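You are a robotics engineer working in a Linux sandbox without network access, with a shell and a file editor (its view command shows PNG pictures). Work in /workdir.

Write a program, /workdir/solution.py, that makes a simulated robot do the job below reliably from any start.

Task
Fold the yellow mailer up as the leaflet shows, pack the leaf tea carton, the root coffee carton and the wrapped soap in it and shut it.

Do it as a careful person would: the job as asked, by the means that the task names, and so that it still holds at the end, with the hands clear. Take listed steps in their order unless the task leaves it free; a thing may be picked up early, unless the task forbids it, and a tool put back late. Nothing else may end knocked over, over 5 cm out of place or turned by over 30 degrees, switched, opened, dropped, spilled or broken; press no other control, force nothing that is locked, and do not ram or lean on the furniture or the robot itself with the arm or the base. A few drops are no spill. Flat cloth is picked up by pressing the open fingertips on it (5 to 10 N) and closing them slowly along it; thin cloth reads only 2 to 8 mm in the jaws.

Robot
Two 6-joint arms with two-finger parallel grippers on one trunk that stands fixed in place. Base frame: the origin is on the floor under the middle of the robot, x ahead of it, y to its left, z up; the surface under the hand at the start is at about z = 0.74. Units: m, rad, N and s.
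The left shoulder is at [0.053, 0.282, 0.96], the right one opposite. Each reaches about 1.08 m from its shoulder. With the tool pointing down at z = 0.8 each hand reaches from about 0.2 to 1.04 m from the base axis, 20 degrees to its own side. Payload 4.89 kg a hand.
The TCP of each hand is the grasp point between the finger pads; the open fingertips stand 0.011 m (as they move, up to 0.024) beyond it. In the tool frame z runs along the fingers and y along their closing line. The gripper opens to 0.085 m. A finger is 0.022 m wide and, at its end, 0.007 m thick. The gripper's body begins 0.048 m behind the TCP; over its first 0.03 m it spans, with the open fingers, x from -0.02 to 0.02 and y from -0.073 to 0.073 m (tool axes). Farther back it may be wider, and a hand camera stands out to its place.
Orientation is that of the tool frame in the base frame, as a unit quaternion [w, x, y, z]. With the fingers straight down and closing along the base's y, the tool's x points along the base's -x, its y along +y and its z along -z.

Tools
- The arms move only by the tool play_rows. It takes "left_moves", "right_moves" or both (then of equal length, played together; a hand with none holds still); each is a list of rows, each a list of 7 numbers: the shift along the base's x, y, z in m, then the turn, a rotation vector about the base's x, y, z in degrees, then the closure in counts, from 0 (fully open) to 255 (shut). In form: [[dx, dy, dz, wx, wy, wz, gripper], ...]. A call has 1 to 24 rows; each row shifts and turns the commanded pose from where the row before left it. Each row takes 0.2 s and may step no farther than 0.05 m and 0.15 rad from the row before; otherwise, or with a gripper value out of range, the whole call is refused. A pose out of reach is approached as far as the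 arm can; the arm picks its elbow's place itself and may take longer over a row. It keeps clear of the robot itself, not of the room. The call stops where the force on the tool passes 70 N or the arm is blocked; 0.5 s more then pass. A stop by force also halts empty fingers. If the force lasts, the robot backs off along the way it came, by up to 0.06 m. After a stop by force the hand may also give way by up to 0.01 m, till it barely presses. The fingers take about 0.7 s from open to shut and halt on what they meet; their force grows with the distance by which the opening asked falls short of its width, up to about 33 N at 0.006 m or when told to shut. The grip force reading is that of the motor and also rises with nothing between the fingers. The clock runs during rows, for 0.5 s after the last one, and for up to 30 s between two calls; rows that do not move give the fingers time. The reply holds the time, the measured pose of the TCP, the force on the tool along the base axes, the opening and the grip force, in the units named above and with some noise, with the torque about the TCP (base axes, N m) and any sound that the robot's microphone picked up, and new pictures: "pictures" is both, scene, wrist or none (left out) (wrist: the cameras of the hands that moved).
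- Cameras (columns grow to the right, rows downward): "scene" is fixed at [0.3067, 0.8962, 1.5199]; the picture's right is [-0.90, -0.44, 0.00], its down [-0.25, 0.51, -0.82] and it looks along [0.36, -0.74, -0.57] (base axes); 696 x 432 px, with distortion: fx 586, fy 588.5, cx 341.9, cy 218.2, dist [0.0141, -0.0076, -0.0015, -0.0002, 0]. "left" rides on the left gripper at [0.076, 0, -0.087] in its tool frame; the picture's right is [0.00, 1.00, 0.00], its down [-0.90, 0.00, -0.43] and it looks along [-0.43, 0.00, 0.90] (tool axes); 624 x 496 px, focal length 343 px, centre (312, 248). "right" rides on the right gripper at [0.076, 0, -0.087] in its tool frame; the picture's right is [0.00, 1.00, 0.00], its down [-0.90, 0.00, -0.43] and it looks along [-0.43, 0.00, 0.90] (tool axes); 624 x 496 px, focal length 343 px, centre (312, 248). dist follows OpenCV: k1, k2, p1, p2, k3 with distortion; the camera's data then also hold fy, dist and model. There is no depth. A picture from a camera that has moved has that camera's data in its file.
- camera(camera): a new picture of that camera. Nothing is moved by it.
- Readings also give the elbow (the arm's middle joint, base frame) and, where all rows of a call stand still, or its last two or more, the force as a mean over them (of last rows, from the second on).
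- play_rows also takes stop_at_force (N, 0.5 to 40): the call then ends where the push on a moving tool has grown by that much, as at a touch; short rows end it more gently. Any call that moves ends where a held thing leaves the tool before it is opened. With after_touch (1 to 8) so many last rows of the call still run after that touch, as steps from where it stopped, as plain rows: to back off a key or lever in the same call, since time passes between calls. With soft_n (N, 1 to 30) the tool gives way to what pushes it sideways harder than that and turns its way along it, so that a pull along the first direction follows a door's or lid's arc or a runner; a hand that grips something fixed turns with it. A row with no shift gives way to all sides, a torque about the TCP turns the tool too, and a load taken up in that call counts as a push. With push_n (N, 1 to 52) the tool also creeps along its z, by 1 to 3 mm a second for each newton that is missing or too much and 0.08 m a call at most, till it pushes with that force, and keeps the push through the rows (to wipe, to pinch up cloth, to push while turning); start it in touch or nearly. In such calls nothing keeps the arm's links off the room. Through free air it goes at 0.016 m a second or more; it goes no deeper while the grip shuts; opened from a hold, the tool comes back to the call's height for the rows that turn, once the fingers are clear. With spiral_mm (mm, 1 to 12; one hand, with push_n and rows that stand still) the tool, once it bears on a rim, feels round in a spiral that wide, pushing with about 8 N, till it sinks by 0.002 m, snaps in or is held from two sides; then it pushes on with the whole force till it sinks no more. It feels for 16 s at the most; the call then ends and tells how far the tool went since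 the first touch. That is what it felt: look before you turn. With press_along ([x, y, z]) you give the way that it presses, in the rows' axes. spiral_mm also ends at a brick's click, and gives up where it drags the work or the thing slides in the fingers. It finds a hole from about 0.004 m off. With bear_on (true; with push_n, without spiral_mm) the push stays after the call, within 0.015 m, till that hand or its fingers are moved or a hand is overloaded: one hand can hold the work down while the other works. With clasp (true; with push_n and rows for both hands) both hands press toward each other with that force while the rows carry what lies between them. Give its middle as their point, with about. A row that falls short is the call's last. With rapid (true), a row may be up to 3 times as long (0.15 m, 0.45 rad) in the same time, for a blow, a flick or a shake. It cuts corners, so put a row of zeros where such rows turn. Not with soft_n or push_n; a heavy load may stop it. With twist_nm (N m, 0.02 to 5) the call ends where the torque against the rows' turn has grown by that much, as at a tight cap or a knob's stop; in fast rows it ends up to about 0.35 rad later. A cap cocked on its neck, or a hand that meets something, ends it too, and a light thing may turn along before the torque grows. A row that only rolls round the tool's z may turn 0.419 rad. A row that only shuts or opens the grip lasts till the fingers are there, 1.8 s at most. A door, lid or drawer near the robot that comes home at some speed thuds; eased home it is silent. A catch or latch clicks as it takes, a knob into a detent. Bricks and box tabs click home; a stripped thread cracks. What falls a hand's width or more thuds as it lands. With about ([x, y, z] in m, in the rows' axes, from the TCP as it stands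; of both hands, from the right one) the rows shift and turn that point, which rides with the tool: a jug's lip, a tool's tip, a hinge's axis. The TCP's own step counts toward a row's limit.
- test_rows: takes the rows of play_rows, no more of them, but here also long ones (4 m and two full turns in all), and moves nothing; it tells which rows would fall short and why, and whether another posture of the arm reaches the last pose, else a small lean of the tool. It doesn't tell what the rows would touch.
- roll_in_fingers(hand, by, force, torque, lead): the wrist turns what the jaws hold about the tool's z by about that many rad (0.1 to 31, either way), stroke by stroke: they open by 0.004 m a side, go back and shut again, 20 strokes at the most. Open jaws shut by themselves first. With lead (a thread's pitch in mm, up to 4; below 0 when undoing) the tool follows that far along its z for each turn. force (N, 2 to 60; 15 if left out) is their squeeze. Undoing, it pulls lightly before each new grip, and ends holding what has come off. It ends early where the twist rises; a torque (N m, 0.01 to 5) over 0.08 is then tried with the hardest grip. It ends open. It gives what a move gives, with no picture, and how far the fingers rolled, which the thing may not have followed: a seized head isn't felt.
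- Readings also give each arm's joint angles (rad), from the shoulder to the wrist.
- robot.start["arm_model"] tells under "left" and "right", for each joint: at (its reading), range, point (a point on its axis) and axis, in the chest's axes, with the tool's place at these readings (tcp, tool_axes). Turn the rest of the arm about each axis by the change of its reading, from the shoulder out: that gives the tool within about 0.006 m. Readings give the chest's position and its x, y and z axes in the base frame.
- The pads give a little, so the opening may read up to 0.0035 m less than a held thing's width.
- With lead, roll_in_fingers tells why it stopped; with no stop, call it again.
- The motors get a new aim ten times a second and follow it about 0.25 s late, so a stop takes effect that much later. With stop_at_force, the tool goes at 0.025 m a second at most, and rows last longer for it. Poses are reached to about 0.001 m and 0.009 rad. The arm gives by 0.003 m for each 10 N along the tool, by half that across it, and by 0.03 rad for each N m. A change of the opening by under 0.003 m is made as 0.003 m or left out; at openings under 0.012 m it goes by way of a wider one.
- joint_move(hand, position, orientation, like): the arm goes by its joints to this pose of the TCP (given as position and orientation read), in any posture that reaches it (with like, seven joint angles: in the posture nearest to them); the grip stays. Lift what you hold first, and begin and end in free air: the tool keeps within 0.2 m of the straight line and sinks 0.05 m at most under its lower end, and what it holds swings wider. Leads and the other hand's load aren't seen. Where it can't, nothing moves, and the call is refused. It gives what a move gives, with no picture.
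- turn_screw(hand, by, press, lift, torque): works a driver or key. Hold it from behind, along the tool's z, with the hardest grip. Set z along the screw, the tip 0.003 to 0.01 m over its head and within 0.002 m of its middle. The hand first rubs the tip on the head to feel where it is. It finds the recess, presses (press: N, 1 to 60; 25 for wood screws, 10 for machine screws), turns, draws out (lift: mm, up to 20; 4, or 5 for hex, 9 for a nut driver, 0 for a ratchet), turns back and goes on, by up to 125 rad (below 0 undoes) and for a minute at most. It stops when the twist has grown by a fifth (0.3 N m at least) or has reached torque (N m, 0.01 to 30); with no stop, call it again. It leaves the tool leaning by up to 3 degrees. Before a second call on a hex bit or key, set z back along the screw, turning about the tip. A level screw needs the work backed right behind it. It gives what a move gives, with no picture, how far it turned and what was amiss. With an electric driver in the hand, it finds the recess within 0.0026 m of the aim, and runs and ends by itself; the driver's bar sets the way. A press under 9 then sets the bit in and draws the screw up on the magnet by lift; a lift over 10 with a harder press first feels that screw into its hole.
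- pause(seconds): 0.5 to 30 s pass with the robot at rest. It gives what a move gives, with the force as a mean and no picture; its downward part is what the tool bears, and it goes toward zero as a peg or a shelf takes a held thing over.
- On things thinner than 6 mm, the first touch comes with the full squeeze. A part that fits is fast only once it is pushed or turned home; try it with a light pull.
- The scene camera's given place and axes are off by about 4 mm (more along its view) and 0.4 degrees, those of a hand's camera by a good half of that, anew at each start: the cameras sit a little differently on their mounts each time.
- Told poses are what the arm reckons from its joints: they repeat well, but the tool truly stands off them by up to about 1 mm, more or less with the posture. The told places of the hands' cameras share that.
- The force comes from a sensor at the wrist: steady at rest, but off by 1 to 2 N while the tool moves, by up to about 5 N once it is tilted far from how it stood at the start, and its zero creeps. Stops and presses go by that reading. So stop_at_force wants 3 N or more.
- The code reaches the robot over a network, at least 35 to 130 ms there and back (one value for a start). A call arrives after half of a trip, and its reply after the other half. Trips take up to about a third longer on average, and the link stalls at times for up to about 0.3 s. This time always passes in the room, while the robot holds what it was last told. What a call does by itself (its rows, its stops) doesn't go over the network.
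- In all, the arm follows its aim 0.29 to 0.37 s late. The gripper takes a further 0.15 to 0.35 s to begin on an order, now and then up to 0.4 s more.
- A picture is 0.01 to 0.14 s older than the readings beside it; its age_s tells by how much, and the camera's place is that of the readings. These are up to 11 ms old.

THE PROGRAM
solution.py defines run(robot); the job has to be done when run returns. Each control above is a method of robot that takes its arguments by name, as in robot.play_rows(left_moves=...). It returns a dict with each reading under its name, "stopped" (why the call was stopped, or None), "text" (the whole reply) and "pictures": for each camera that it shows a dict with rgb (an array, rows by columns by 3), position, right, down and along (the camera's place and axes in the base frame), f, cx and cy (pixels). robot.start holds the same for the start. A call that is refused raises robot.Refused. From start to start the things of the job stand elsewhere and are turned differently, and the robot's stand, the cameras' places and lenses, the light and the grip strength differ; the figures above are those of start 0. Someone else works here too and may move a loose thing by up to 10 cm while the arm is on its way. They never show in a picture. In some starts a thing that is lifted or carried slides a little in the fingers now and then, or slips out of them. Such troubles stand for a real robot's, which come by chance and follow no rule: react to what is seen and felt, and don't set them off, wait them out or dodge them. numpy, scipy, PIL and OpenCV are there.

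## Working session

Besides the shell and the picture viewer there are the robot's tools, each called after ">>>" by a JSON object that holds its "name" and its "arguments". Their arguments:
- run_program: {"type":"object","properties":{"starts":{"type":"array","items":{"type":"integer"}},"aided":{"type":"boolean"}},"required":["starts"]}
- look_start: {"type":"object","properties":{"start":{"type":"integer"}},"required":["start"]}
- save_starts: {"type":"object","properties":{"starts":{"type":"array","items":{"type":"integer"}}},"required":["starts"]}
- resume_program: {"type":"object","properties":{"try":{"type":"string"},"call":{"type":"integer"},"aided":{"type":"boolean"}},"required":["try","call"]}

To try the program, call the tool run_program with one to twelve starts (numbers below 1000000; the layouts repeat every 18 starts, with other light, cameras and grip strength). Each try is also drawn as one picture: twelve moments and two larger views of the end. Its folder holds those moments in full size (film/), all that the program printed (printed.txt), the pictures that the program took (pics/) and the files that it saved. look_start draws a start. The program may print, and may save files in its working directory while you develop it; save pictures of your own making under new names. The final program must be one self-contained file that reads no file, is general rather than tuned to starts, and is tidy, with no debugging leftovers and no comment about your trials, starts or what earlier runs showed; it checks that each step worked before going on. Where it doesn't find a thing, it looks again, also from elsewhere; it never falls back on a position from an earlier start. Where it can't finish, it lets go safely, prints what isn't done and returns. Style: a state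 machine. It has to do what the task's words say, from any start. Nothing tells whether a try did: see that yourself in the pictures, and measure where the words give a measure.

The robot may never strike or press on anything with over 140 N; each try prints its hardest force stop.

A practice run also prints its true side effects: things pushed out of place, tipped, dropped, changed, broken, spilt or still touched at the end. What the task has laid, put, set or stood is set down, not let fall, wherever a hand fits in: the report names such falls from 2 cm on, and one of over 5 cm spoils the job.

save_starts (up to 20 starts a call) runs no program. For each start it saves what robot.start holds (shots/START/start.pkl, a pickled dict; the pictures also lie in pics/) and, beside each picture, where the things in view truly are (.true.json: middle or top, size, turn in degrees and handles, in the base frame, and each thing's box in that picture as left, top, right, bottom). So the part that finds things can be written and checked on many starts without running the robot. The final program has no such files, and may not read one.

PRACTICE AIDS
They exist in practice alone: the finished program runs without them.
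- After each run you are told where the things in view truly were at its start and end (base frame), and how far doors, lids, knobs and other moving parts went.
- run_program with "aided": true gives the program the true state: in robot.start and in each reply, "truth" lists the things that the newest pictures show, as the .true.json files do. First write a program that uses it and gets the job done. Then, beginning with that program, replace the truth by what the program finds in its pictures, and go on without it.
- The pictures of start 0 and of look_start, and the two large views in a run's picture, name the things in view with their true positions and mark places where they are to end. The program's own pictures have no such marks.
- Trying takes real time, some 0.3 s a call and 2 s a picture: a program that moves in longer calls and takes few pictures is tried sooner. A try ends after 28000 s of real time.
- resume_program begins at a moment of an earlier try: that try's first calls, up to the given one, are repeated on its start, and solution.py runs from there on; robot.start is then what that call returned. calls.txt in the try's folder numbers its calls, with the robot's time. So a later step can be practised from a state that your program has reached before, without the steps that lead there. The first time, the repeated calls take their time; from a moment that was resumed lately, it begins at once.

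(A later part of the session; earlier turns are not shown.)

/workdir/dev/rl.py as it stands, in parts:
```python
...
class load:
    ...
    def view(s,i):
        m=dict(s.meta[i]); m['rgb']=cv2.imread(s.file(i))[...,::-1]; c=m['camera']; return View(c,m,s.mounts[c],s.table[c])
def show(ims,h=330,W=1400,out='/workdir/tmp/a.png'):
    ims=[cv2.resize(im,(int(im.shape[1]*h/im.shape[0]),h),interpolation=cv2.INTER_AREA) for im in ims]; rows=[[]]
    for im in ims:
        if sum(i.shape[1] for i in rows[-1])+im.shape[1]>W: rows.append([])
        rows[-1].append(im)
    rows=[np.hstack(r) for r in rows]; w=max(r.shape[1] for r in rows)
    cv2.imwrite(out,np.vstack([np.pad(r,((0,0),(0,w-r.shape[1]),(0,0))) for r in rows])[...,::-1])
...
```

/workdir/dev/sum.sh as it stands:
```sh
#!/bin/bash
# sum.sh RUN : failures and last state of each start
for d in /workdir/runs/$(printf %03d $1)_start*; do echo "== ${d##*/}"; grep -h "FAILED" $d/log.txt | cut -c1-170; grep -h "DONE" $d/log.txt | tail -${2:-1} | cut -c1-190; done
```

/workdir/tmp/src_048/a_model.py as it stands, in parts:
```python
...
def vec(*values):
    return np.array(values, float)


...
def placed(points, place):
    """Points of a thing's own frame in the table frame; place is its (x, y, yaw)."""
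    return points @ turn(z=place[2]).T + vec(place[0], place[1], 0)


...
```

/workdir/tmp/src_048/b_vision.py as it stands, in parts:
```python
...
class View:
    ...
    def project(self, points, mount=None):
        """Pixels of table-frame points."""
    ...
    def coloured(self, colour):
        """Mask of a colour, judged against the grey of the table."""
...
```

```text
truly, at the end (base frame, m): yellow mailer middle [0.724, -0.006, 0.741], turned -89.0 degrees; yellow mailer left wall top middle [0.723, 0.089, 0.802], turned to 93.8 degrees (shut 90.0, open 0.0); yellow mailer right wall top middle [0.726, -0.101, 0.803], turned to 81.2 degrees (shut 90.0, open 0.0); yellow mailer left outer wall middle [0.723, 0.093, 0.772], turned to 89.6 degrees (shut 90.0, open 0.0); yellow mailer right outer wall middle [0.726, -0.104, 0.772], turned to 89.6 degrees (shut 90.0, open 0.0); yellow mailer right inner wall middle [0.725, -0.097, 0.774], turned to 98.0 degrees (shut 90.0, open 0.0); yellow mailer left lid wing middle [0.724, 0.081, 0.779], turned to 91.4 degrees (shut 90.0, open 0.0); yellow mailer left inner wall middle [0.723, 0.086, 0.772], turned to 85.5 degrees (shut 90.0, open 0.0); yellow mailer right lid wing middle [0.726, -0.092, 0.779], turned to 91.8 degrees (shut 90.0, open 0.0); yellow mailer lid middle [0.725, -0.006, 0.801], turned to 90.5 degrees (shut 90.0, open 0.0); crank knob middle [0.772, -0.475, 0.754], turned -90.0 degrees; yellow mailer back wall middle [0.778, -0.005, 0.772], turned to 91.2 degrees (shut 90.0, open 0.0); yellow mailer tuck flap middle [0.673, -0.006, 0.772], turned to 89.1 degrees (shut 90.0, open 0.0); yellow mailer front wall middle [0.67, -0.007, 0.772], turned to 89.2 degrees (shut 90.0, open 0.0); knurled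 nut middle [0.862, -0.475, 0.748], turned -90.0 degrees; mill drawer middle [0.753, -0.555, 0.758], turned -90.0 degrees
truly, parts that move: yellow mailer left front ear turns from 90 (shut) to 0 (open) degrees: -0 at the start, -39.7 to 159.4 on the way, 89.5 at the end; yellow mailer left inner wall turns from 90 (shut) to 0 (open) degrees: 0 at the start, 0 to 108 on the way, 85.5 at the end; yellow mailer left wall top turns from 90 (shut) to 0 (open) degrees: 0 at the start, -0.1 to 99.1 on the way, 93.8 at the end; yellow mailer left outer wall turns from 90 (shut) to 0 (open) degrees: -0 at the start, -0 to 90.3 on the way, 89.6 at the end; yellow mailer right front ear turns from 90 (shut) to 0 (open) degrees: -0 at the start, -39.7 to 159.5 on the way, 89.5 at the end; yellow mailer right inner wall turns from 90 (shut) to 0 (open) degrees: 0 at the start, 0 to 109.1 on the way, 98 at the end; yellow mailer right wall top turns from 90 (shut) to 0 (open) degrees: 0 at the start, -0.1 to 92.2 on the way, 81.2 at the end; yellow mailer left back ear turns from 90 (shut) to 0 (open) degrees: 0 at the start, -34 to 155.2 on the way, 89.5 at the end
The mailer is folded, packed and shut.

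start 54: the program ran to its end; ended at 763 s after 441 calls; force stops 0; side effects: none; picture: runs/048_start54/film.png
truly, at the start (base frame, m): yellow mailer middle [0.706, -0.006, 0.741], turned -101.0 degrees; leaf tea carton middle [0.751, 0.276, 0.75], turned 70.0 degrees; yellow mailer inside top [0.71, -0.007, 0.743], turned -101.0 degrees; root coffee carton middle [0.77, -0.294, 0.75], turned -79.0 degrees; wrapped soap middle [0.885, -0.233, 0.749], turned 38.0 degrees; yellow mailer right inner wall middle [0.667, -0.198, 0.741], turned to 0.0 degrees (shut 90.0, open 0.0); yellow mailer right wall top middle [0.674, -0.166, 0.741], turned to 0.0 degrees (shut 90.0, open 0.0); yellow mailer right front ear middle [0.601, -0.106, 0.741], turned to -0.0 degrees (shut 90.0, open 0.0); yellow mailer right outer wall middle [0.681, -0.133, 0.741], turned to -0.0 degrees (shut 90.0, open 0.0); mill drawer middle [0.703, -0.555, 0.758], turned -90.0 degrees; yellow mailer right back ear middle [0.764, -0.139, 0.741], turned to 0.0 degrees (shut 90.0, open 0.0); yellow mailer left front ear middle [0.648, 0.127, 0.741], turned to -0.0 degrees (shut 90.0, open 0.0); knurled nut middle [0.812, -0.475, 0.748], turned -90.0 degrees; yellow mailer left inner wall middle [0.745, 0.186, 0.741], turned to 0.0 degrees (shut 90.0, open 0.0); yellow mailer left wall top middle [0.738, 0.153, 0.741], turned to 0.0 degrees (shut 90.0, open 0.0); yellow mailer front wall middle [0.624, 0.01, 0.741], turned to -0.0 degrees (shut 90.0, open 0.0)
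truly, at the end (base frame, m): yellow mailer right wall top middle [0.676, -0.094, 0.803], turned to 82.2 degrees (shut 90.0, open 0.0); yellow mailer left wall top middle [0.672, 0.097, 0.802], turned to 92.8 degrees (shut 90.0, open 0.0); yellow mailer right outer wall middle [0.676, -0.097, 0.772], turned to 89.6 degrees (shut 90.0, open 0.0); yellow mailer left outer wall middle [0.672, 0.1, 0.772], turned to 89.6 degrees (shut 90.0, open 0.0); yellow mailer right inner wall middle [0.675, -0.09, 0.773], turned to 97.1 degrees (shut 90.0, open 0.0); yellow mailer right lid wing middle [0.676, -0.084, 0.779], turned to 93.9 degrees (shut 90.0, open 0.0); yellow mailer left lid wing middle [0.673, 0.087, 0.779], turned to 92.6 degrees (shut 90.0, open 0.0); yellow mailer left inner wall middle [0.673, 0.093, 0.772], turned to 86.5 degrees (shut 90.0, open 0.0); yellow mailer lid middle [0.674, 0.002, 0.801], turned to 90.5 degrees (shut 90.0, open 0.0); yellow mailer tuck flap middle [0.623, 0.001, 0.773], turned to 89.1 degrees (shut 90.0, open 0.0); yellow mailer front wall middle [0.62, 0.001, 0.772], turned to 89.3 degrees (shut 90.0, open 0.0); yellow mailer back wall middle [0.727, 0.002, 0.772], turned to 91.1 degrees (shut 90.0, open 0.0); crank knob middle [0.722, -0.475, 0.754], turned -90.0 degrees; knurled nut middle [0.812, -0.475, 0.748], turned -90.0 degrees; mill drawer middle [0.703, -0.555, 0.758], turned -90.0 degrees; mill hopper middle [0.897, -0.53, 0.765], turned -90.0 degrees
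truly, parts that move: yellow mailer right inner wall turns from 90 (shut) to 0 (open) degrees: 0 at the start, 0 to 108.9 on the way, 97.1 at the end; yellow mailer right wall top turns from 90 (shut) to 0 (open) degrees: 0 at the start, -0.1 to 98.2 on the way, 82.2 at the end; yellow mailer right front ear turns from 90 (shut) to 0 (open) degrees: -0 at the start, -49.2 to 156.9 on the way, 89.5 at the end; yellow mailer right outer wall turns from 90 (shut) to 0 (open) degrees: -0 at the start, -0 to 90.4 on the way, 89.6 at the end; yellow mailer right back ear turns from 90 (shut) to 0 (open) degrees: 0 at the start, -33.9 to 151.9 on the way, 89.5 at the end; yellow mailer left front ear turns from 90 (shut) to 0 (open) degrees: -0 at the start, -49.2 to 154.9 on the way, 89.5 at the end; yellow mailer left inner wall turns from 90 (shut) to 0 (open) degrees: 0 at the start, 0 to 108.5 on the way, 86.5 at the end; yellow mailer left wall top turns from 90 (shut) to 0 (open) degrees: 0 at the start, -0.1 to 98.9 on the way, 92.8 at the end
The mailer is folded, packed and shut.

start 56: the program ran to its end; ended at 960 s after 533 calls; force stops 0; side effects: none; picture: runs/048_start56/film.png
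truly, at the start (base frame, m): yellow mailer middle [0.771, 0.112, 0.741], turned -121.0 degrees; leaf tea carton middle [0.767, 0.505, 0.75], turned 77.0 degrees; yellow mailer inside top [0.774, 0.11, 0.743], turned -121.0 degrees; root coffee carton middle [0.908, -0.17, 0.75], turned 47.0 degrees; wrapped soap middle [1.003, -0.162, 0.749], turned 113.0 degrees; yellow mailer front wall middle [0.699, 0.155, 0.741], turned to 0.0 degrees (shut 90.0, open 0.0); yellow mailer right inner wall middle [0.67, -0.056, 0.741], turned to 0.0 degrees (shut 90.0, open 0.0); yellow mailer left front ear middle [0.761, 0.256, 0.741], turned to -0.0 degrees (shut 90.0, open 0.0); yellow mailer right wall top middle [0.687, -0.028, 0.741], turned to 0.0 degrees (shut 90.0, open 0.0); yellow mailer right front ear middle [0.638, 0.053, 0.741], turned to -0.0 degrees (shut 90.0, open 0.0); yellow mailer right outer wall middle [0.704, 0.001, 0.741], turned to -0.0 degrees (shut 90.0, open 0.0); yellow mailer left outer wall middle [0.837, 0.222, 0.741], turned to -0.0 degrees (shut 90.0, open 0.0); yellow mailer right back ear middle [0.781, -0.033, 0.741], turned to 0.0 degrees (shut 90.0, open 0.0); yellow mailer left wall top middle [0.855, 0.252, 0.741], turned to 0.0 degrees (shut 90.0, open 0.0); yellow mailer left inner wall middle [0.872, 0.28, 0.741], turned to 0.0 degrees (shut 90.0, open 0.0); yellow mailer back wall middle [0.843, 0.068, 0.741], turned to -0.0 degrees (shut 90.0, open 0.0)
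truly, at the end (base frame, m): yellow mailer right wall top middle [0.723, 0.017, 0.802], turned to 94.9 degrees (shut 90.0, open 0.0); yellow mailer left wall top middle [0.723, 0.207, 0.803], turned to 84.8 degrees (shut 90.0, open 0.0); yellow mailer right outer wall middle [0.723, 0.014, 0.772], turned to 89.6 degrees (shut 90.0, open 0.0); yellow mailer left outer wall middle [0.724, 0.211, 0.772], turned to 89.6 degrees (shut 90.0, open 0.0); yellow mailer right inner wall middle [0.723, 0.02, 0.772], turned to 85.5 degrees (shut 90.0, open 0.0); yellow mailer right lid wing middle [0.724, 0.025, 0.778], turned to 90.8 degrees (shut 90.0, open 0.0); yellow mailer left inner wall middle [0.723, 0.203, 0.773], turned to 94.5 degrees (shut 90.0, open 0.0); yellow mailer left lid wing middle [0.725, 0.199, 0.778], turned to 90.6 degrees (shut 90.0, open 0.0); crank knob middle [0.772, -0.325, 0.754], turned -90.0 degrees; yellow mailer lid middle [0.724, 0.112, 0.8], turned to 91.4 degrees (shut 90.0, open 0.0); yellow mailer tuck flap middle [0.672, 0.112, 0.771], turned to 88.2 degrees (shut 90.0, open 0.0); yellow mailer back wall middle [0.777, 0.112, 0.772], turned to 91.1 degrees (shut 90.0, open 0.0); yellow mailer front wall middle [0.669, 0.112, 0.772], turned to 89.3 degrees (shut 90.0, open 0.0); knurled nut middle [0.862, -0.325, 0.748], turned -90.0 degrees; mill drawer middle [0.753, -0.405, 0.758], turned -90.0 degrees; mill hopper middle [0.947, -0.38, 0.765], turned -90.0 degrees
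truly, parts that move: yellow mailer front wall turns from 90 (shut) to 0 (open) degrees: 0 at the start, -2.9 to 149.6 on the way, 89.3 at the end; yellow mailer right inner wall turns from 90 (shut) to 0 (open) degrees: 0 at the start, 0 to 105.9 on the way, 85.5 at the end; yellow mailer left front ear turns from 90 (shut) to 0 (open) degrees: -0 at the start, -38.4 to 158.1 on the way, 89.5 at the end; yellow mailer right wall top turns from 90 (shut) to 0 (open) degrees: 0 at the start, -0.1 to 99.2 on the way, 94.9 at the end; yellow mailer right front ear turns from 90 (shut) to 0 (open) degrees: -0 at the start, -38.4 to 156.9 on the way, 89.5 at the end; yellow mailer right outer wall turns from 90 (shut) to 0 (open) degrees: -0 at the start, -0 to 90.4 on the way, 89.6 at the end; yellow mailer left outer wall turns from 90 (shut) to 0 (open) degrees: -0 at the start, -0 to 90.3 on the way, 89.6 at the end; yellow mailer right back ear turns from 90 (shut) to 0 (open) degrees: 0 at the start, -20.8 to 153.2 on the way, 89.5 at the end
Setback while packing the goods: the wrapped soap is not to be found.
Setback while packing the goods: the wrapped soap is not to be found.
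Setback while packing the goods: the wrapped soap is not to be found.
The mailer is folded, packed and shut.

start 58: the program ran to its end; ended at 727 s after 442 calls; force stops 0; side effects: none; picture: runs/048_start58/film.png
truly, at the start (base frame, m): yellow mailer middle [0.714, 0.123, 0.741], turned -88.0 degrees; leaf tea carton middle [0.867, 0.416, 0.75], turned -123.0 degrees; yellow mailer inside top [0.718, 0.123, 0.743], turned -88.0 degrees; root coffee carton middle [0.709, -0.184, 0.75], turned 143.0 degrees; wrapped soap middle [0.832, -0.109, 0.749], turned -17.0 degrees; yellow mailer left front ear middle [0.627, 0.239, 0.741], turned to -0.0 degrees (shut 90.0, open 0.0); yellow mailer left inner wall middle [0.708, 0.319, 0.741], turned to 0.0 degrees (shut 90.0, open 0.0); yellow mailer right front ear middle [0.634, 0.002, 0.741], turned to -0.0 degrees (shut 90.0, open 0.0); yellow mailer left wall top middle [0.709, 0.285, 0.741], turned to 0.0 degrees (shut 90.0, open 0.0); yellow mailer left outer wall middle [0.71, 0.252, 0.741], turned to -0.0 degrees (shut 90.0, open 0.0); yellow mailer right inner wall middle [0.719, -0.073, 0.741], turned to 0.0 degrees (shut 90.0, open 0.0); yellow mailer right wall top middle [0.718, -0.04, 0.741], turned to 0.0 degrees (shut 90.0, open 0.0); yellow mailer right outer wall middle [0.717, -0.006, 0.741], turned to -0.0 degrees (shut 90.0, open 0.0); yellow mailer front wall middle [0.629, 0.12, 0.741], turned to 0.0 degrees (shut 90.0, open 0.0); crank knob middle [0.722, -0.325, 0.754], turned -90.0 degrees; yellow mailer left back ear middle [0.793, 0.244, 0.741], turned to 0.0 degrees (shut 90.0, open 0.0)
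truly, at the end (base frame, m): yellow mailer left wall top middle [0.673, 0.209, 0.803], turned to 84.1 degrees (shut 90.0, open 0.0); yellow mailer right wall top middle [0.673, 0.019, 0.802], turned to 94.9 degrees (shut 90.0, open 0.0); yellow mailer left outer wall middle [0.673, 0.213, 0.772], turned to 89.6 degrees (shut 90.0, open 0.0); yellow mailer right outer wall middle [0.673, 0.016, 0.772], turned to 89.6 degrees (shut 90.0, open 0.0); yellow mailer left inner wall middle [0.673, 0.206, 0.773], turned to 95.2 degrees (shut 90.0, open 0.0); yellow mailer left lid wing middle [0.674, 0.201, 0.778], turned to 90.0 degrees (shut 90.0, open 0.0); yellow mailer right lid wing middle [0.674, 0.027, 0.778], turned to 89.7 degrees (shut 90.0, open 0.0); yellow mailer right inner wall middle [0.673, 0.022, 0.772], turned to 85.4 degrees (shut 90.0, open 0.0); crank knob middle [0.722, -0.325, 0.754], turned -90.0 degrees; yellow mailer lid middle [0.673, 0.114, 0.8], turned to 91.3 degrees (shut 90.0, open 0.0); yellow mailer back wall middle [0.726, 0.114, 0.772], turned to 91.2 degrees (shut 90.0, open 0.0); yellow mailer tuck flap middle [0.622, 0.114, 0.771], turned to 88.3 degrees (shut 90.0, open 0.0); yellow mailer front wall middle [0.619, 0.114, 0.772], turned to 89.2 degrees (shut 90.0, open 0.0); knurled nut middle [0.812, -0.325, 0.748], turned -90.0 degrees; mill drawer middle [0.703, -0.405, 0.758], turned -90.0 degrees; mill hopper middle [0.897, -0.38, 0.765], turned -90.0 degrees
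truly, parts that move: yellow mailer left front ear turns from 90 (shut) to 0 (open) degrees: -0 at the start, -31.2 to 161.4 on the way, 89.5 at the end; yellow mailer left inner wall turns from 90 (shut) to 0 (open) degrees: 0 at the start, 0 to 108.7 on the way, 95.2 at the end; yellow mailer right front ear turns from 90 (shut) to 0 (open) degrees: -0 at the start, -31.2 to 154.6 on the way, 89.5 at the end; yellow mailer left wall top turns from 90 (shut) to 0 (open) degrees: 0 at the start, -0.1 to 97.8 on the way, 84.1 at the end; yellow mailer left outer wall turns from 90 (shut) to 0 (open) degrees: -0 at the start, -0 to 90.4 on the way, 89.6 at the end; yellow mailer right inner wall turns from 90 (shut) to 0 (open) degrees: 0 at the start, 0 to 105.9 on the way, 85.4 at the end; yellow mailer right wall top turns from 90 (shut) to 0 (open) degrees: 0 at the start, -0.1 to 98.7 on the way, 94.9 at the end; yellow mailer right outer wall turns from 90 (shut) to 0 (open) degrees: -0 at the start, -0 to 90.4 on the way, 89.6 at the end
The mailer is folded, packed and shut.

start 59: the program ran to its end; ended at 828 s after 469 calls; force stops 0; side effects: none; picture: runs/048_start59/film.png
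truly, at the start (base frame, m): yellow mailer middle [0.76, 0.002, 0.741], turned -72.0 degrees; leaf tea carton middle [0.758, 0.307, 0.75], turned -98.0 degrees; yellow mailer inside top [0.764, 0.003, 0.743], turned -72.0 degrees; root coffee carton middle [0.929, -0.233, 0.75], turned 178.0 degrees; wrapped soap middle [0.811, -0.297, 0.749], turned 84.0 degrees; yellow mailer left inner wall middle [0.699, 0.189, 0.741], turned to 0.0 degrees (shut 90.0, open 0.0); yellow mailer left wall top middle [0.709, 0.157, 0.741], turned to 0.0 degrees (shut 90.0, open 0.0); yellow mailer right front ear middle [0.718, -0.136, 0.741], turned to -0.0 degrees (shut 90.0, open 0.0); yellow mailer left outer wall middle [0.72, 0.125, 0.741], turned to -0.0 degrees (shut 90.0, open 0.0); yellow mailer left front ear middle [0.644, 0.089, 0.741], turned to -0.0 degrees (shut 90.0, open 0.0); yellow mailer right inner wall middle [0.821, -0.184, 0.741], turned to 0.0 degrees (shut 90.0, open 0.0); crank knob middle [0.722, -0.425, 0.754], turned -90.0 degrees; yellow mailer right wall top middle [0.81, -0.153, 0.741], turned to 0.0 degrees (shut 90.0, open 0.0); yellow mailer right outer wall middle [0.8, -0.12, 0.741], turned to -0.0 degrees (shut 90.0, open 0.0); yellow mailer left back ear middle [0.802, 0.141, 0.741], turned to 0.0 degrees (shut 90.0, open 0.0); yellow mailer front wall middle [0.68, -0.024, 0.741], turned to 0.0 degrees (shut 90.0, open 0.0)
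truly, at the end (base frame, m): yellow mailer left wall top middle [0.676, 0.087, 0.803], turned to 81.5 degrees (shut 90.0, open 0.0); yellow mailer right wall top middle [0.674, -0.103, 0.802], turned to 94.9 degrees (shut 90.0, open 0.0); yellow mailer left outer wall middle [0.676, 0.09, 0.772], turned to 89.6 degrees (shut 90.0, open 0.0); yellow mailer right outer wall middle [0.674, -0.107, 0.772], turned to 89.6 degrees (shut 90.0, open 0.0); yellow mailer left inner wall middle [0.676, 0.083, 0.774], turned to 97.7 degrees (shut 90.0, open 0.0); yellow mailer left lid wing middle [0.677, 0.077, 0.778], turned to 94.5 degrees (shut 90.0, open 0.0); yellow mailer right inner wall middle [0.674, -0.1, 0.772], turned to 85.4 degrees (shut 90.0, open 0.0); yellow mailer right lid wing middle [0.675, -0.094, 0.778], turned to 93.4 degrees (shut 90.0, open 0.0); crank knob middle [0.722, -0.425, 0.754], turned -90.0 degrees; yellow mailer lid middle [0.675, -0.008, 0.8], turned to 91.3 degrees (shut 90.0, open 0.0); knurled nut middle [0.812, -0.425, 0.748], turned -90.0 degrees; yellow mailer tuck flap middle [0.624, -0.008, 0.771], turned to 88.3 degrees (shut 90.0, open 0.0); yellow mailer front wall middle [0.62, -0.008, 0.772], turned to 89.2 degrees (shut 90.0, open 0.0); yellow mailer back wall middle [0.728, -0.009, 0.772], turned to 91.2 degrees (shut 90.0, open 0.0); mill drawer middle [0.703, -0.505, 0.758], turned -90.0 degrees; mill hopper middle [0.897, -0.48, 0.765], turned -90.0 degrees
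truly, parts that move: yellow mailer left inner wall turns from 90 (shut) to 0 (open) degrees: 0 at the start, 0 to 108.7 on the way, 97.7 at the end; yellow mailer left wall top turns from 90 (shut) to 0 (open) degrees: 0 at the start, -0.2 to 98.5 on the way, 81.5 at the end; yellow mailer right front ear turns from 90 (shut) to 0 (open) degrees: -0 at the start, -40.7 to 157.9 on the way, 89.5 at the end; yellow mailer left outer wall turns from 90 (shut) to 0 (open) degrees: -0 at the start, -0 to 90.2 on the way, 89.6 at the end; yellow mailer left front ear turns from 90 (shut) to 0 (open) degrees: -0 at the start, -40.7 to 157.4 on the way, 89.5 at the end; yellow mailer right inner wall turns from 90 (shut) to 0 (open) degrees: 0 at the start, 0 to 108.3 on the way, 85.4 at the end; yellow mailer right wall top turns from 90 (shut) to 0 (open) degrees: 0 at the start, -0.1 to 98.3 on the way, 94.9 at the end; yellow mailer right outer wall turns from 90 (shut) to 0 (open) degrees: -0 at the start, -0 to 90.4 on the way, 89.6 at the end
Setback while folding the ears in: the right front ear stands at 54 degrees.
The mailer is folded, packed and shut.

start 60: the program ran to its end; ended at 804 s after 471 calls; force stops 0; side effects: none; picture: runs/048_start60/film.png
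truly, at the start (base frame, m): yellow mailer middle [0.776, 0.22, 0.741], turned -115.0 degrees; leaf tea carton middle [0.798, 0.549, 0.75], turned -77.0 degrees; yellow mailer inside top [0.78, 0.218, 0.743], turned -115.0 degrees; root coffee carton middle [0.914, -0.135, 0.75], turned -103.0 degrees; wrapped soap middle [0.787, -0.072, 0.749], turned 2.0 degrees; crank knob middle [0.772, -0.325, 0.754], turned -90.0 degrees; yellow mailer front wall middle [0.699, 0.255, 0.741], turned to 0.0 degrees (shut 90.0, open 0.0); yellow mailer left front ear middle [0.75, 0.362, 0.741], turned to -0.0 degrees (shut 90.0, open 0.0); yellow mailer right inner wall middle [0.694, 0.041, 0.741], turned to 0.0 degrees (shut 90.0, open 0.0); mill drawer middle [0.753, -0.405, 0.758], turned -90.0 degrees; yellow mailer right front ear middle [0.651, 0.146, 0.741], turned to -0.0 degrees (shut 90.0, open 0.0); knurled nut middle [0.862, -0.325, 0.748], turned -90.0 degrees; yellow mailer right wall top middle [0.708, 0.071, 0.741], turned to 0.0 degrees (shut 90.0, open 0.0); yellow mailer left outer wall middle [0.83, 0.337, 0.741], turned to -0.0 degrees (shut 90.0, open 0.0); yellow mailer right outer wall middle [0.722, 0.102, 0.741], turned to -0.0 degrees (shut 90.0, open 0.0); yellow mailer left wall top middle [0.844, 0.368, 0.741], turned to 0.0 degrees (shut 90.0, open 0.0)
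truly, at the end (base frame, m): yellow mailer middle [0.724, 0.218, 0.742], turned -90.0 degrees; yellow mailer right wall top middle [0.724, 0.123, 0.802], turned to 94.9 degrees (shut 90.0, open 0.0); yellow mailer left wall top middle [0.725, 0.313, 0.803], turned to 84.1 degrees (shut 90.0, open 0.0); yellow mailer right outer wall middle [0.724, 0.12, 0.772], turned to 89.6 degrees (shut 90.0, open 0.0); yellow mailer left outer wall middle [0.725, 0.317, 0.772], turned to 89.6 degrees (shut 90.0, open 0.0); yellow mailer right inner wall middle [0.724, 0.126, 0.772], turned to 85.4 degrees (shut 90.0, open 0.0); yellow mailer right lid wing middle [0.725, 0.133, 0.778], turned to 94.5 degrees (shut 90.0, open 0.0); yellow mailer left inner wall middle [0.725, 0.31, 0.773], turned to 95.2 degrees (shut 90.0, open 0.0); yellow mailer left lid wing middle [0.726, 0.304, 0.778], turned to 94.0 degrees (shut 90.0, open 0.0); yellow mailer lid middle [0.725, 0.218, 0.8], turned to 91.1 degrees (shut 90.0, open 0.0); yellow mailer back wall middle [0.778, 0.218, 0.772], turned to 91.2 degrees (shut 90.0, open 0.0); yellow mailer tuck flap middle [0.673, 0.218, 0.771], turned to 88.5 degrees (shut 90.0, open 0.0); yellow mailer front wall middle [0.67, 0.218, 0.772], turned to 89.2 degrees (shut 90.0, open 0.0); crank knob middle [0.772, -0.325, 0.754], turned -90.0 degrees; knurled nut middle [0.862, -0.325, 0.748], turned -90.0 degrees; mill drawer middle [0.753, -0.405, 0.758], turned -90.0 degrees
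truly, parts that move: yellow mailer front wall turns from 90 (shut) to 0 (open) degrees: 0 at the start, -3 to 150 on the way, 89.2 at the end; yellow mailer left front ear turns from 90 (shut) to 0 (open) degrees: -0 at the start, -39.8 to 159.4 on the way, 89.5 at the end; yellow mailer right inner wall turns from 90 (shut) to 0 (open) degrees: 0 at the start, 0 to 108.5 on the way, 85.4 at the end; yellow mailer right front ear turns from 90 (shut) to 0 (open) degrees: -0 at the start, -39.8 to 155.2 on the way, 89.5 at the end; yellow mailer right wall top turns from 90 (shut) to 0 (open) degrees: 0 at the start, -0.1 to 99.1 on the way, 94.9 at the end; yellow mailer left outer wall turns from 90 (shut) to 0 (open) degrees: -0 at the start, -0 to 90.3 on the way, 89.6 at the end; yellow mailer right outer wall turns from 90 (shut) to 0 (open) degrees: -0 at the start, -0 to 90.4 on the way, 89.6 at the end; yellow mailer left wall top turns from 90 (shut) to 0 (open) degrees: 0 at the start, -0.1 to 98.6 on the way, 84.1 at the end
The mailer is folded, packed and shut.

start 61: the program ran to its end; ended at 789 s after 463 calls; force stops 0; side effects: none; picture: runs/048_start61/film.png
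truly, at the start (base frame, m): yellow mailer middle [0.782, -0.031, 0.741], turned -90.0 degrees; leaf tea carton middle [0.649, 0.2, 0.75], turned -147.0 degrees; yellow mailer inside top [0.786, -0.031, 0.743], turned -90.0 degrees; root coffee carton middle [0.659, -0.32, 0.75], turned -73.0 degrees; wrapped soap middle [0.975, -0.257, 0.749], turned -53.0 degrees; yellow mailer left front ear middle [0.698, 0.087, 0.741], turned to -0.0 degrees (shut 90.0, open 0.0); crank knob middle [0.722, -0.525, 0.754], turned -90.0 degrees; yellow mailer right inner wall middle [0.783, -0.228, 0.741], turned to 0.0 degrees (shut 90.0, open 0.0); yellow mailer right front ear middle [0.7, -0.151, 0.741], turned to -0.0 degrees (shut 90.0, open 0.0); yellow mailer right wall top middle [0.783, -0.194, 0.741], turned to 0.0 degrees (shut 90.0, open 0.0); yellow mailer front wall middle [0.698, -0.032, 0.741], turned to 0.0 degrees (shut 90.0, open 0.0); yellow mailer left wall top middle [0.781, 0.131, 0.741], turned to 0.0 degrees (shut 90.0, open 0.0); yellow mailer left inner wall middle [0.781, 0.165, 0.741], turned to 0.0 degrees (shut 90.0, open 0.0); yellow mailer left outer wall middle [0.781, 0.098, 0.741], turned to -0.0 degrees (shut 90.0, open 0.0); knurled nut middle [0.812, -0.525, 0.748], turned -90.0 degrees; mill drawer middle [0.703, -0.605, 0.758], turned -90.0 degrees
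truly, at the end (base frame, m): yellow mailer left wall top middle [0.685, 0.071, 0.802], turned to 94.9 degrees (shut 90.0, open 0.0); yellow mailer right wall top middle [0.677, -0.119, 0.803], turned to 81.6 degrees (shut 90.0, open 0.0); yellow mailer left outer wall middle [0.685, 0.074, 0.772], turned to 89.6 degrees (shut 90.0, open 0.0); yellow mailer right outer wall middle [0.677, -0.123, 0.772], turned to 89.6 degrees (shut 90.0, open 0.0); yellow mailer left lid wing middle [0.685, 0.063, 0.778], turned to 89.9 degrees (shut 90.0, open 0.0); yellow mailer right inner wall middle [0.677, -0.115, 0.774], turned to 97.7 degrees (shut 90.0, open 0.0); yellow mailer left inner wall middle [0.684, 0.068, 0.772], turned to 85.4 degrees (shut 90.0, open 0.0); yellow mailer lid middle [0.681, -0.024, 0.801], turned to 90.9 degrees (shut 90.0, open 0.0); yellow mailer tuck flap middle [0.63, -0.022, 0.772], turned to 88.7 degrees (shut 90.0, open 0.0); yellow mailer front wall middle [0.627, -0.022, 0.772], turned to 89.3 degrees (shut 90.0, open 0.0); yellow mailer back wall middle [0.734, -0.026, 0.772], turned to 91.0 degrees (shut 90.0, open 0.0); crank knob middle [0.722, -0.525, 0.754], turned -90.0 degrees; knurled nut middle [0.812, -0.525, 0.748], turned -90.0 degrees; mill drawer middle [0.703, -0.605, 0.758], turned -90.0 degrees; mill hopper middle [0.897, -0.58, 0.765], turned -90.0 degrees
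truly, parts that move: yellow mailer left front ear turns from 90 (shut) to 0 (open) degrees: -0 at the start, -38.6 to 158.7 on the way, 89.5 at the end; yellow mailer right inner wall turns from 90 (shut) to 0 (open) degrees: 0 at the start, 0 to 108.3 on the way, 97.7 at the end; yellow mailer right front ear turns from 90 (shut) to 0 (open) degrees: -0 at the start, -38.6 to 160.4 on the way, 89.5 at the end; yellow mailer right wall top turns from 90 (shut) to 0 (open) degrees: 0 at the start, -0.1 to 98.8 on the way, 81.6 at the end; yellow mailer front wall turns from 90 (shut) to 0 (open) degrees: 0 at the start, -2.9 to 149.7 on the way, 89.3 at the end; yellow mailer left wall top turns from 90 (shut) to 0 (open) degrees: 0 at the start, -0.1 to 98.9 on the way, 94.9 at the end; yellow mailer left inner wall turns from 90 (shut) to 0 (open) degrees: 0 at the start, 0 to 105.9 on the way, 85.4 at the end; yellow mailer left outer wall turns from 90 (shut) to 0 (open) degrees: -0 at the start, -0 to 90.3 on the way, 89.6 at the end
The mailer is folded, packed and shut.
```

```bash
cd /workdir && dev/sum.sh 48 | cut -c1-150; for d in runs/048_*; do grep -h "DONE EARS" $d/log.txt | cut -c1-140; done; grep -h "GOOD\|FAILED" runs/048_start56/log.txt | cut -c1-170
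```

```text
== 048_start48
710s #414 DONE SHUT resume at 411 BW=91 F=88 FW=89 LIW=85 LOW=90 LWT=95 LW=93 L=91 RIW=93 ROW=90 RWT=86 RW=91
== 048_start49
58s #39 FAILED MAKE_ROOM the leaf tea carton slipped out of the fingers
792s #472 DONE SHUT resume at 469 BW=91 F=88 FW=89 LIW=97 LOW=90 LWT=82 LW=92 L=91 RIW=85 ROW=90 RWT=95 RW=94
== 048_start50
769s #447 DONE SHUT resume at 444 BW=91 F=88 FW=89 LIW=98 LOW=90 LWT=82 LW=93 L=91 RIW=85 ROW=90 RWT=95 RW=92
== 048_start51
758s #451 DONE SHUT resume at 448 BW=91 F=88 FW=89 LIW=94 LOW=90 LWT=85 LW=94 L=91 RIW=85 ROW=90 RWT=95 RW=88
== 048_start52
765s #440 DONE SHUT resume at 437 BW=91 F=88 FW=89 LIW=86 LOW=90 LWT=94 LW=90 L=91 RIW=96 ROW=90 RWT=83 RW=94
== 048_start53
752s #446 DONE SHUT resume at 443 BW=91 F=89 FW=89 LIW=86 LOW=90 LWT=94 LW=91 L=90 RIW=98 ROW=90 RWT=81 RW=92
== 048_start54
762s #441 DONE SHUT resume at 438 BW=91 F=89 FW=89 LIW=86 LOW=90 LWT=93 LW=93 L=90 RIW=97 ROW=90 RWT=82 RW=94
== 048_start56
596s #346 FAILED PACK the wrapped soap is not to be found
631s #362 FAILED PACK the wrapped soap is not to be found
702s #395 FAILED PACK the wrapped soap is not to be found
959s #533 DONE SHUT resume at 530 BW=91 F=88 FW=89 LIW=94 LOW=90 LWT=85 LW=91 L=91 RIW=86 ROW=90 RWT=95 RW=91
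== 048_start58
727s #442 DONE SHUT resume at 439 BW=91 F=88 FW=89 LIW=95 LOW=90 LWT=84 LW=90 L=91 RIW=85 ROW=90 RWT=95 RW=90
== 048_start59
261s #173 FAILED EARS the right front ear stands at 54 degrees
828s #469 DONE SHUT resume at 466 BW=91 F=88 FW=89 LIW=98 LOW=90 LWT=82 LW=94 L=91 RIW=85 ROW=90 RWT=95 RW=93
== 048_start60
804s #471 DONE SHUT resume at 468 BW=91 FW=89 LIW=95 LOW=90 LWT=84 LW=94 L=91 RIW=85 ROW=90 RWT=95 RW=94
== 048_start61
788s #463 DONE SHUT resume at 460 BW=91 F=89 FW=89 LIW=85 LOW=90 LWT=95 LW=90 L=91 RIW=98 ROW=90 RWT=82
300s #183 DONE EARS resume at 180 LFE=89 LW=-8 RBE=85 RFE=90 RW=-2
379s #239 DONE EARS resume at 236 LFE=89 LW=-3 RBE=88 RFE=89 RW=-8
339s #212 DONE EARS resume at 209 LBE=88 LFE=91 LW=-2 RBE=88 RFE=92 RW=-8
332s #212 DONE EARS resume at 209 LBE=88 LFE=90 LW=-3 RBE=87 RFE=88 RW=-7
341s #211 DONE EARS resume at 208 LBE=86 LW=-8 RBE=87 RFE=88 RW=-3
310s #185 DONE EARS resume at 182 LBE=89 LW=-8 RBE=84 RFE=91 RW=-2
340s #211 DONE EARS resume at 208 LBE=87 LFE=88 LW=-8 RBE=87 RFE=90 RW=-2
352s #213 DONE EARS resume at 210 LBE=85 LFE=90 LW=-3 RBE=87 RW=-8
314s #207 DONE EARS resume at 204 LBE=86 LFE=92 LW=-3 RBE=86 RW=-8
402s #237 DONE EARS resume at 234 LBE=88 LFE=90 LW=-2 RFE=91 RW=-8
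343s #213 DONE EARS resume at 210 LBE=87 LFE=91 LW=-2 RBE=86 RW=-7
378s #233 DONE EARS resume at 230 LFE=90 LW=-7 RBE=87 RFE=92 RW=-2
34s #23 GOOD _find_good tea [766.2 506.9  77.3] local [-205.9  336.   -71.8] score 1.53 z 0.75 err [-0.8  1.9  0.3]
37s #25 GOOD _find_good coffee None local None score 0.69 z 0.75 err None
41s #27 GOOD _find_good coffee [ 908.9 -168.8   46.5] local [ 263.8 -170.3   77.5] score 1.46 z 0.75 err [ 0.9  1.2 -0.5]
44s #29 GOOD _find_good soap None local None score 1.05 z 0.749 err None
47s #31 GOOD _find_good soap [1001.2 -160.4  113.1] local [ 338.6 -115.7  -36. ] score 1.49 z 0.749 err [-1.8  1.6  0.1]
52s #41 GOOD _still_there soap [1003.5 -160.8  113.1] local [ 340.8 -114.8  -36. ] score 1.50 z 0.749 err [0.5 1.2 0.1]
68s #49 GOOD _find_good soap None local None score 0.90 z 0.749 err None
71s #51 GOOD _find_good soap None local None score 1.04 z 0.749 err None
76s #53 GOOD _find_good soap None local None score 1.00 z 0.749 err None
81s #55 GOOD _find_good soap None local None score 0.92 z 0.749 err None
85s #57 GOOD _find_good soap None local None score 1.04 z 0.749 err None
85s #57 GOOD _find_good soap [ 806.7 -227.6  -93.5] local [ 206.3 -273.3  -62.6] score 0.00 z 0.749 err [-12.3 -11.6  85.5]
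467s #275 GOOD _find_good tea [767.  507.1  77.8] local [ 45.3 395.   77.6] score 1.52 z 0.75 err [0.  2.1 0.8]
473s #278 GOOD _still_there tea [766.5 505.8  77.4] local [ 44.8 393.7  77.2] score 1.48 z 0.75 err [-0.5  0.8  0.4]
492s #291 GOOD _find_good tea [ 725.5  144.2 -179.8] local [ 2.1 31.9  0.3] score 1.58 z 0.753 err [1.5 2.2 0.2]
502s #296 GOOD _find_good tea [ 725.2  170.8 -180.1] local [ 1.8 58.5 -0. ] score 1.56 z 0.753 err [ 1.2  2.8 -0.1]
510s #299 GOOD _find_good coffee [ 908.9 -168.6   46.9] local [ 185.8 -280.8   46.9] score 1.44 z 0.75 err [ 0.9  1.4 -0.1]
514s #302 GOOD _still_there coffee [ 908.7 -168.2   46.8] local [ 185.6 -280.3   46.9] score 1.46 z 0.75 err [ 0.7  1.8 -0.2]
538s #316 GOOD _find_good coffee [725.2  84.    0.1] local [  3.  -28.3   0.5] score 1.54 z 0.753 err [0.2 1.  0.1]
548s #321 GOOD _find_good coffee [725.6  56.7   2.8] local [  3.6 -55.6   3.2] score 1.53 z 0.753 err [ 0.6  0.7 -0.2]
553s #324 GOOD _find_good soap None local None score 0.95 z 0.749 err None
556s #326 GOOD _find_good soap None local None score 1.17 z 0.749 err None
560s #328 GOOD _find_good soap None local None score 1.00 z 0.749 err None
566s #330 GOOD _find_good soap None local None score 1.08 z 0.749 err None
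569s #332 GOOD _find_good soap None local None score 0.96 z 0.749 err None
569s #332 GOOD _find_good soap [ 804.1 -229.7  -93.4] local [  84.4 -341.3   87.1] score 0.00 z 0.749 err [-14.9 -13.7  85.6]
576s #335 GOOD _still_there soap [ 819.9 -216.1   -2.7] local [ 100.1 -327.6   -2.3] score 1.15 z 0.749 err [ 0.9 -0.1 -3.7]
581s #338 GOOD _find_good soap None local None score 0.84 z 0.749 err None
584s #340 GOOD _find_good soap None local None score 1.15 z 0.749 err None
588s #342 GOOD _find_good soap None local None score 1.02 z 0.749 err None
593s #344 GOOD _find_good soap None local None score 1.08 z 0.749 err None
596s #346 GOOD _find_good soap None local None score 0.95 z 0.749 err None
596s #346 GOOD _find_good soap None local None score 0.00 z 0.749 err None
596s #346 FAILED PACK the wrapped soap is not to be found
613s #354 GOOD _find_good soap None local None score 0.90 z 0.749 err None
618s #356 GOOD _find_good soap None local None score 1.00 z 0.749 err None
622s #358 GOOD _find_good soap None local None score 1.01 z 0 err None
628s #360 GOOD _find_good soap None local None score 1.08 z 0.749 err None
631s #362 GOOD _find_good soap None local None score 1.03 z 0.749 err None
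631s #362 GOOD _find_good soap None local None score 0.00 z 0.749 err None
631s #362 FAILED PACK the wrapped soap is not to be found
647s #370 GOOD _find_good soap None local None score 0.86 z 0.749 err None
652s #372 GOOD _find_good soap None local None score 1.15 z 0.749 err None
656s #374 GOOD _find_good soap None local None score 1.00 z 0 err None
660s #376 GOOD _find_good soap None local None score 1.04 z 0.749 err None
664s #378 GOOD _find_good soap None local None score 1.09 z 0.749 err None
664s #378 GOOD _find_good soap [ 803.7 -228.7  -92.2] local [  80.  -340.3   87.7] score 0.00 z 0.749 err [-15.3 -12.7  86.8]
684s #387 GOOD _find_good soap None local None score 0.95 z 0.749 err None
688s #389 GOOD _find_good soap None local None score 1.13 z 0.749 err None
692s #391 GOOD _find_good soap None local None score 1.08 z 0 err None
698s #393 GOOD _find_good soap None local None score 1.17 z 0.749 err None
702s #395 GOOD _find_good soap None local None score 1.02 z 0.749 err None
702s #395 GOOD _find_good soap None local None score 0.00 z 0.749 err None
702s #395 FAILED PACK the wrapped soap is not to be found
718s #403 GOOD _find_good soap None local None score 1.11 z 0.749 err None
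724s #405 GOOD _find_good soap None local None score 1.02 z 0.749 err None
728s #407 GOOD _find_good soap None local None score 1.03 z 0 err None
734s #409 GOOD _find_good soap None local None score 1.01 z 0.749 err None
737s #411 GOOD _find_good soap None local None score 0.97 z 0.749 err None
737s #411 GOOD _find_good soap [ 814.1 -188.6   -1.8] local [  91.1 -300.5   -1.9] score 0.00 z 0.749 err [ 0.1  2.4 -1.8]
743s #414 GOOD _still_there soap [ 814.4 -189.7    0.2] local [  91.4 -301.6    0.1] score 1.58 z 0.749 err [0.4 1.3 0.2]
766s #429 GOOD _find_good soap [727.9 113.    0.2] local [5.1 1.5 0.4] score 1.67 z 0.752 err [0.9 2.  0.2]
769s #431 GOOD _find_good tea [ 725.8  171.4 -180.6] local [ 2.8 59.9 -0.3] score 1.55 z 0.753 err [1.8 2.4 0.4]
771s #433 GOOD _find_good coffee [726.   53.8   3.1] local [  3.5 -57.7   3.4] score 1.51 z 0.753 err [ 1.  -0.2  0.1]
774s #435 GOOD _find_good soap [727.8 112.9   0.7] local [5.1 1.4 0.9] score 1.66 z 0.752 err [0.8 1.9 0.7]
```

```bash
cd /workdir
python3 - <<'EOF'
exec(open('/workdir/dev/rl.py').read())
R=load('48_56'); F=[f for f in R.fits if f[0]=='good' and 'soap' in f[3] and len(f[2])==1]
ims=[]
for f in [F[i] for i in (1,3,4,8,9,13)]:
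    v=R.view(f[2][0]); t=f[7]; p=v.project(vec(t[0],t[1],18)).astype(int); im=v.picture['rgb']
    sl=np.s_[max(0,p[1]-60):p[1]+60,max(0,p[0]-60):p[0]+60]
    if im[sl].size==0: continue
    m=np.dstack([v.coloured('cream'),v.yellow,v.coloured('grey')]).astype(np.uint8)*255
    ims+= [np.hstack([im[sl],m[sl]])]
    q=v.project(placed(vec([15,0,18],[50,0,0],[0,40,0]),t)).astype(int); print(v.camera,v.table_rgb,[v.rgb[min(y,495),min(x,623)] for x,y in q])
ims.append(R.view(F[3][2][0]).picture['rgb'])
show(ims,h=300,W=1300)
EOF
```

```text
right [136.99 128.53 117.95] [array([232.73, 224.16, 195.19], dtype=float32), array([118.3 , 111.66, 106.28], dtype=float32), array([117.58, 112.43, 103.86], dtype=float32)]
right [136.99 128.53 117.95] [array([254.44, 254.24, 244.51], dtype=float32), array([148.54, 141.97, 134.09], dtype=float32), array([150.99, 145.69, 136.33], dtype=float32)]
left [141.74 133.7  120.91] [array([142.81, 136.13, 124.34], dtype=float32), array([148.96, 142.38, 130.65], dtype=float32), array([141.01, 133.67, 123.04], dtype=float32)]
right [136.99 128.53 117.95] [array([241.  , 239.01, 227.86], dtype=float32), array([144.36, 136.69, 127.31], dtype=float32), array([143.16, 136.98, 127.48], dtype=float32)]
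left [141.74 133.7  120.91] [array([143.34, 136.78, 125.46], dtype=float32), array([141.14, 133.7 , 123.26], dtype=float32), array([149.23, 140.57, 129.66], dtype=float32)]
right [136.99 128.53 117.95] [array([254.24, 254.11, 230.12], dtype=float32), array([159.85, 153.61, 144.17], dtype=float32), array([254.22, 254.15, 229.  ], dtype=float32)]
```

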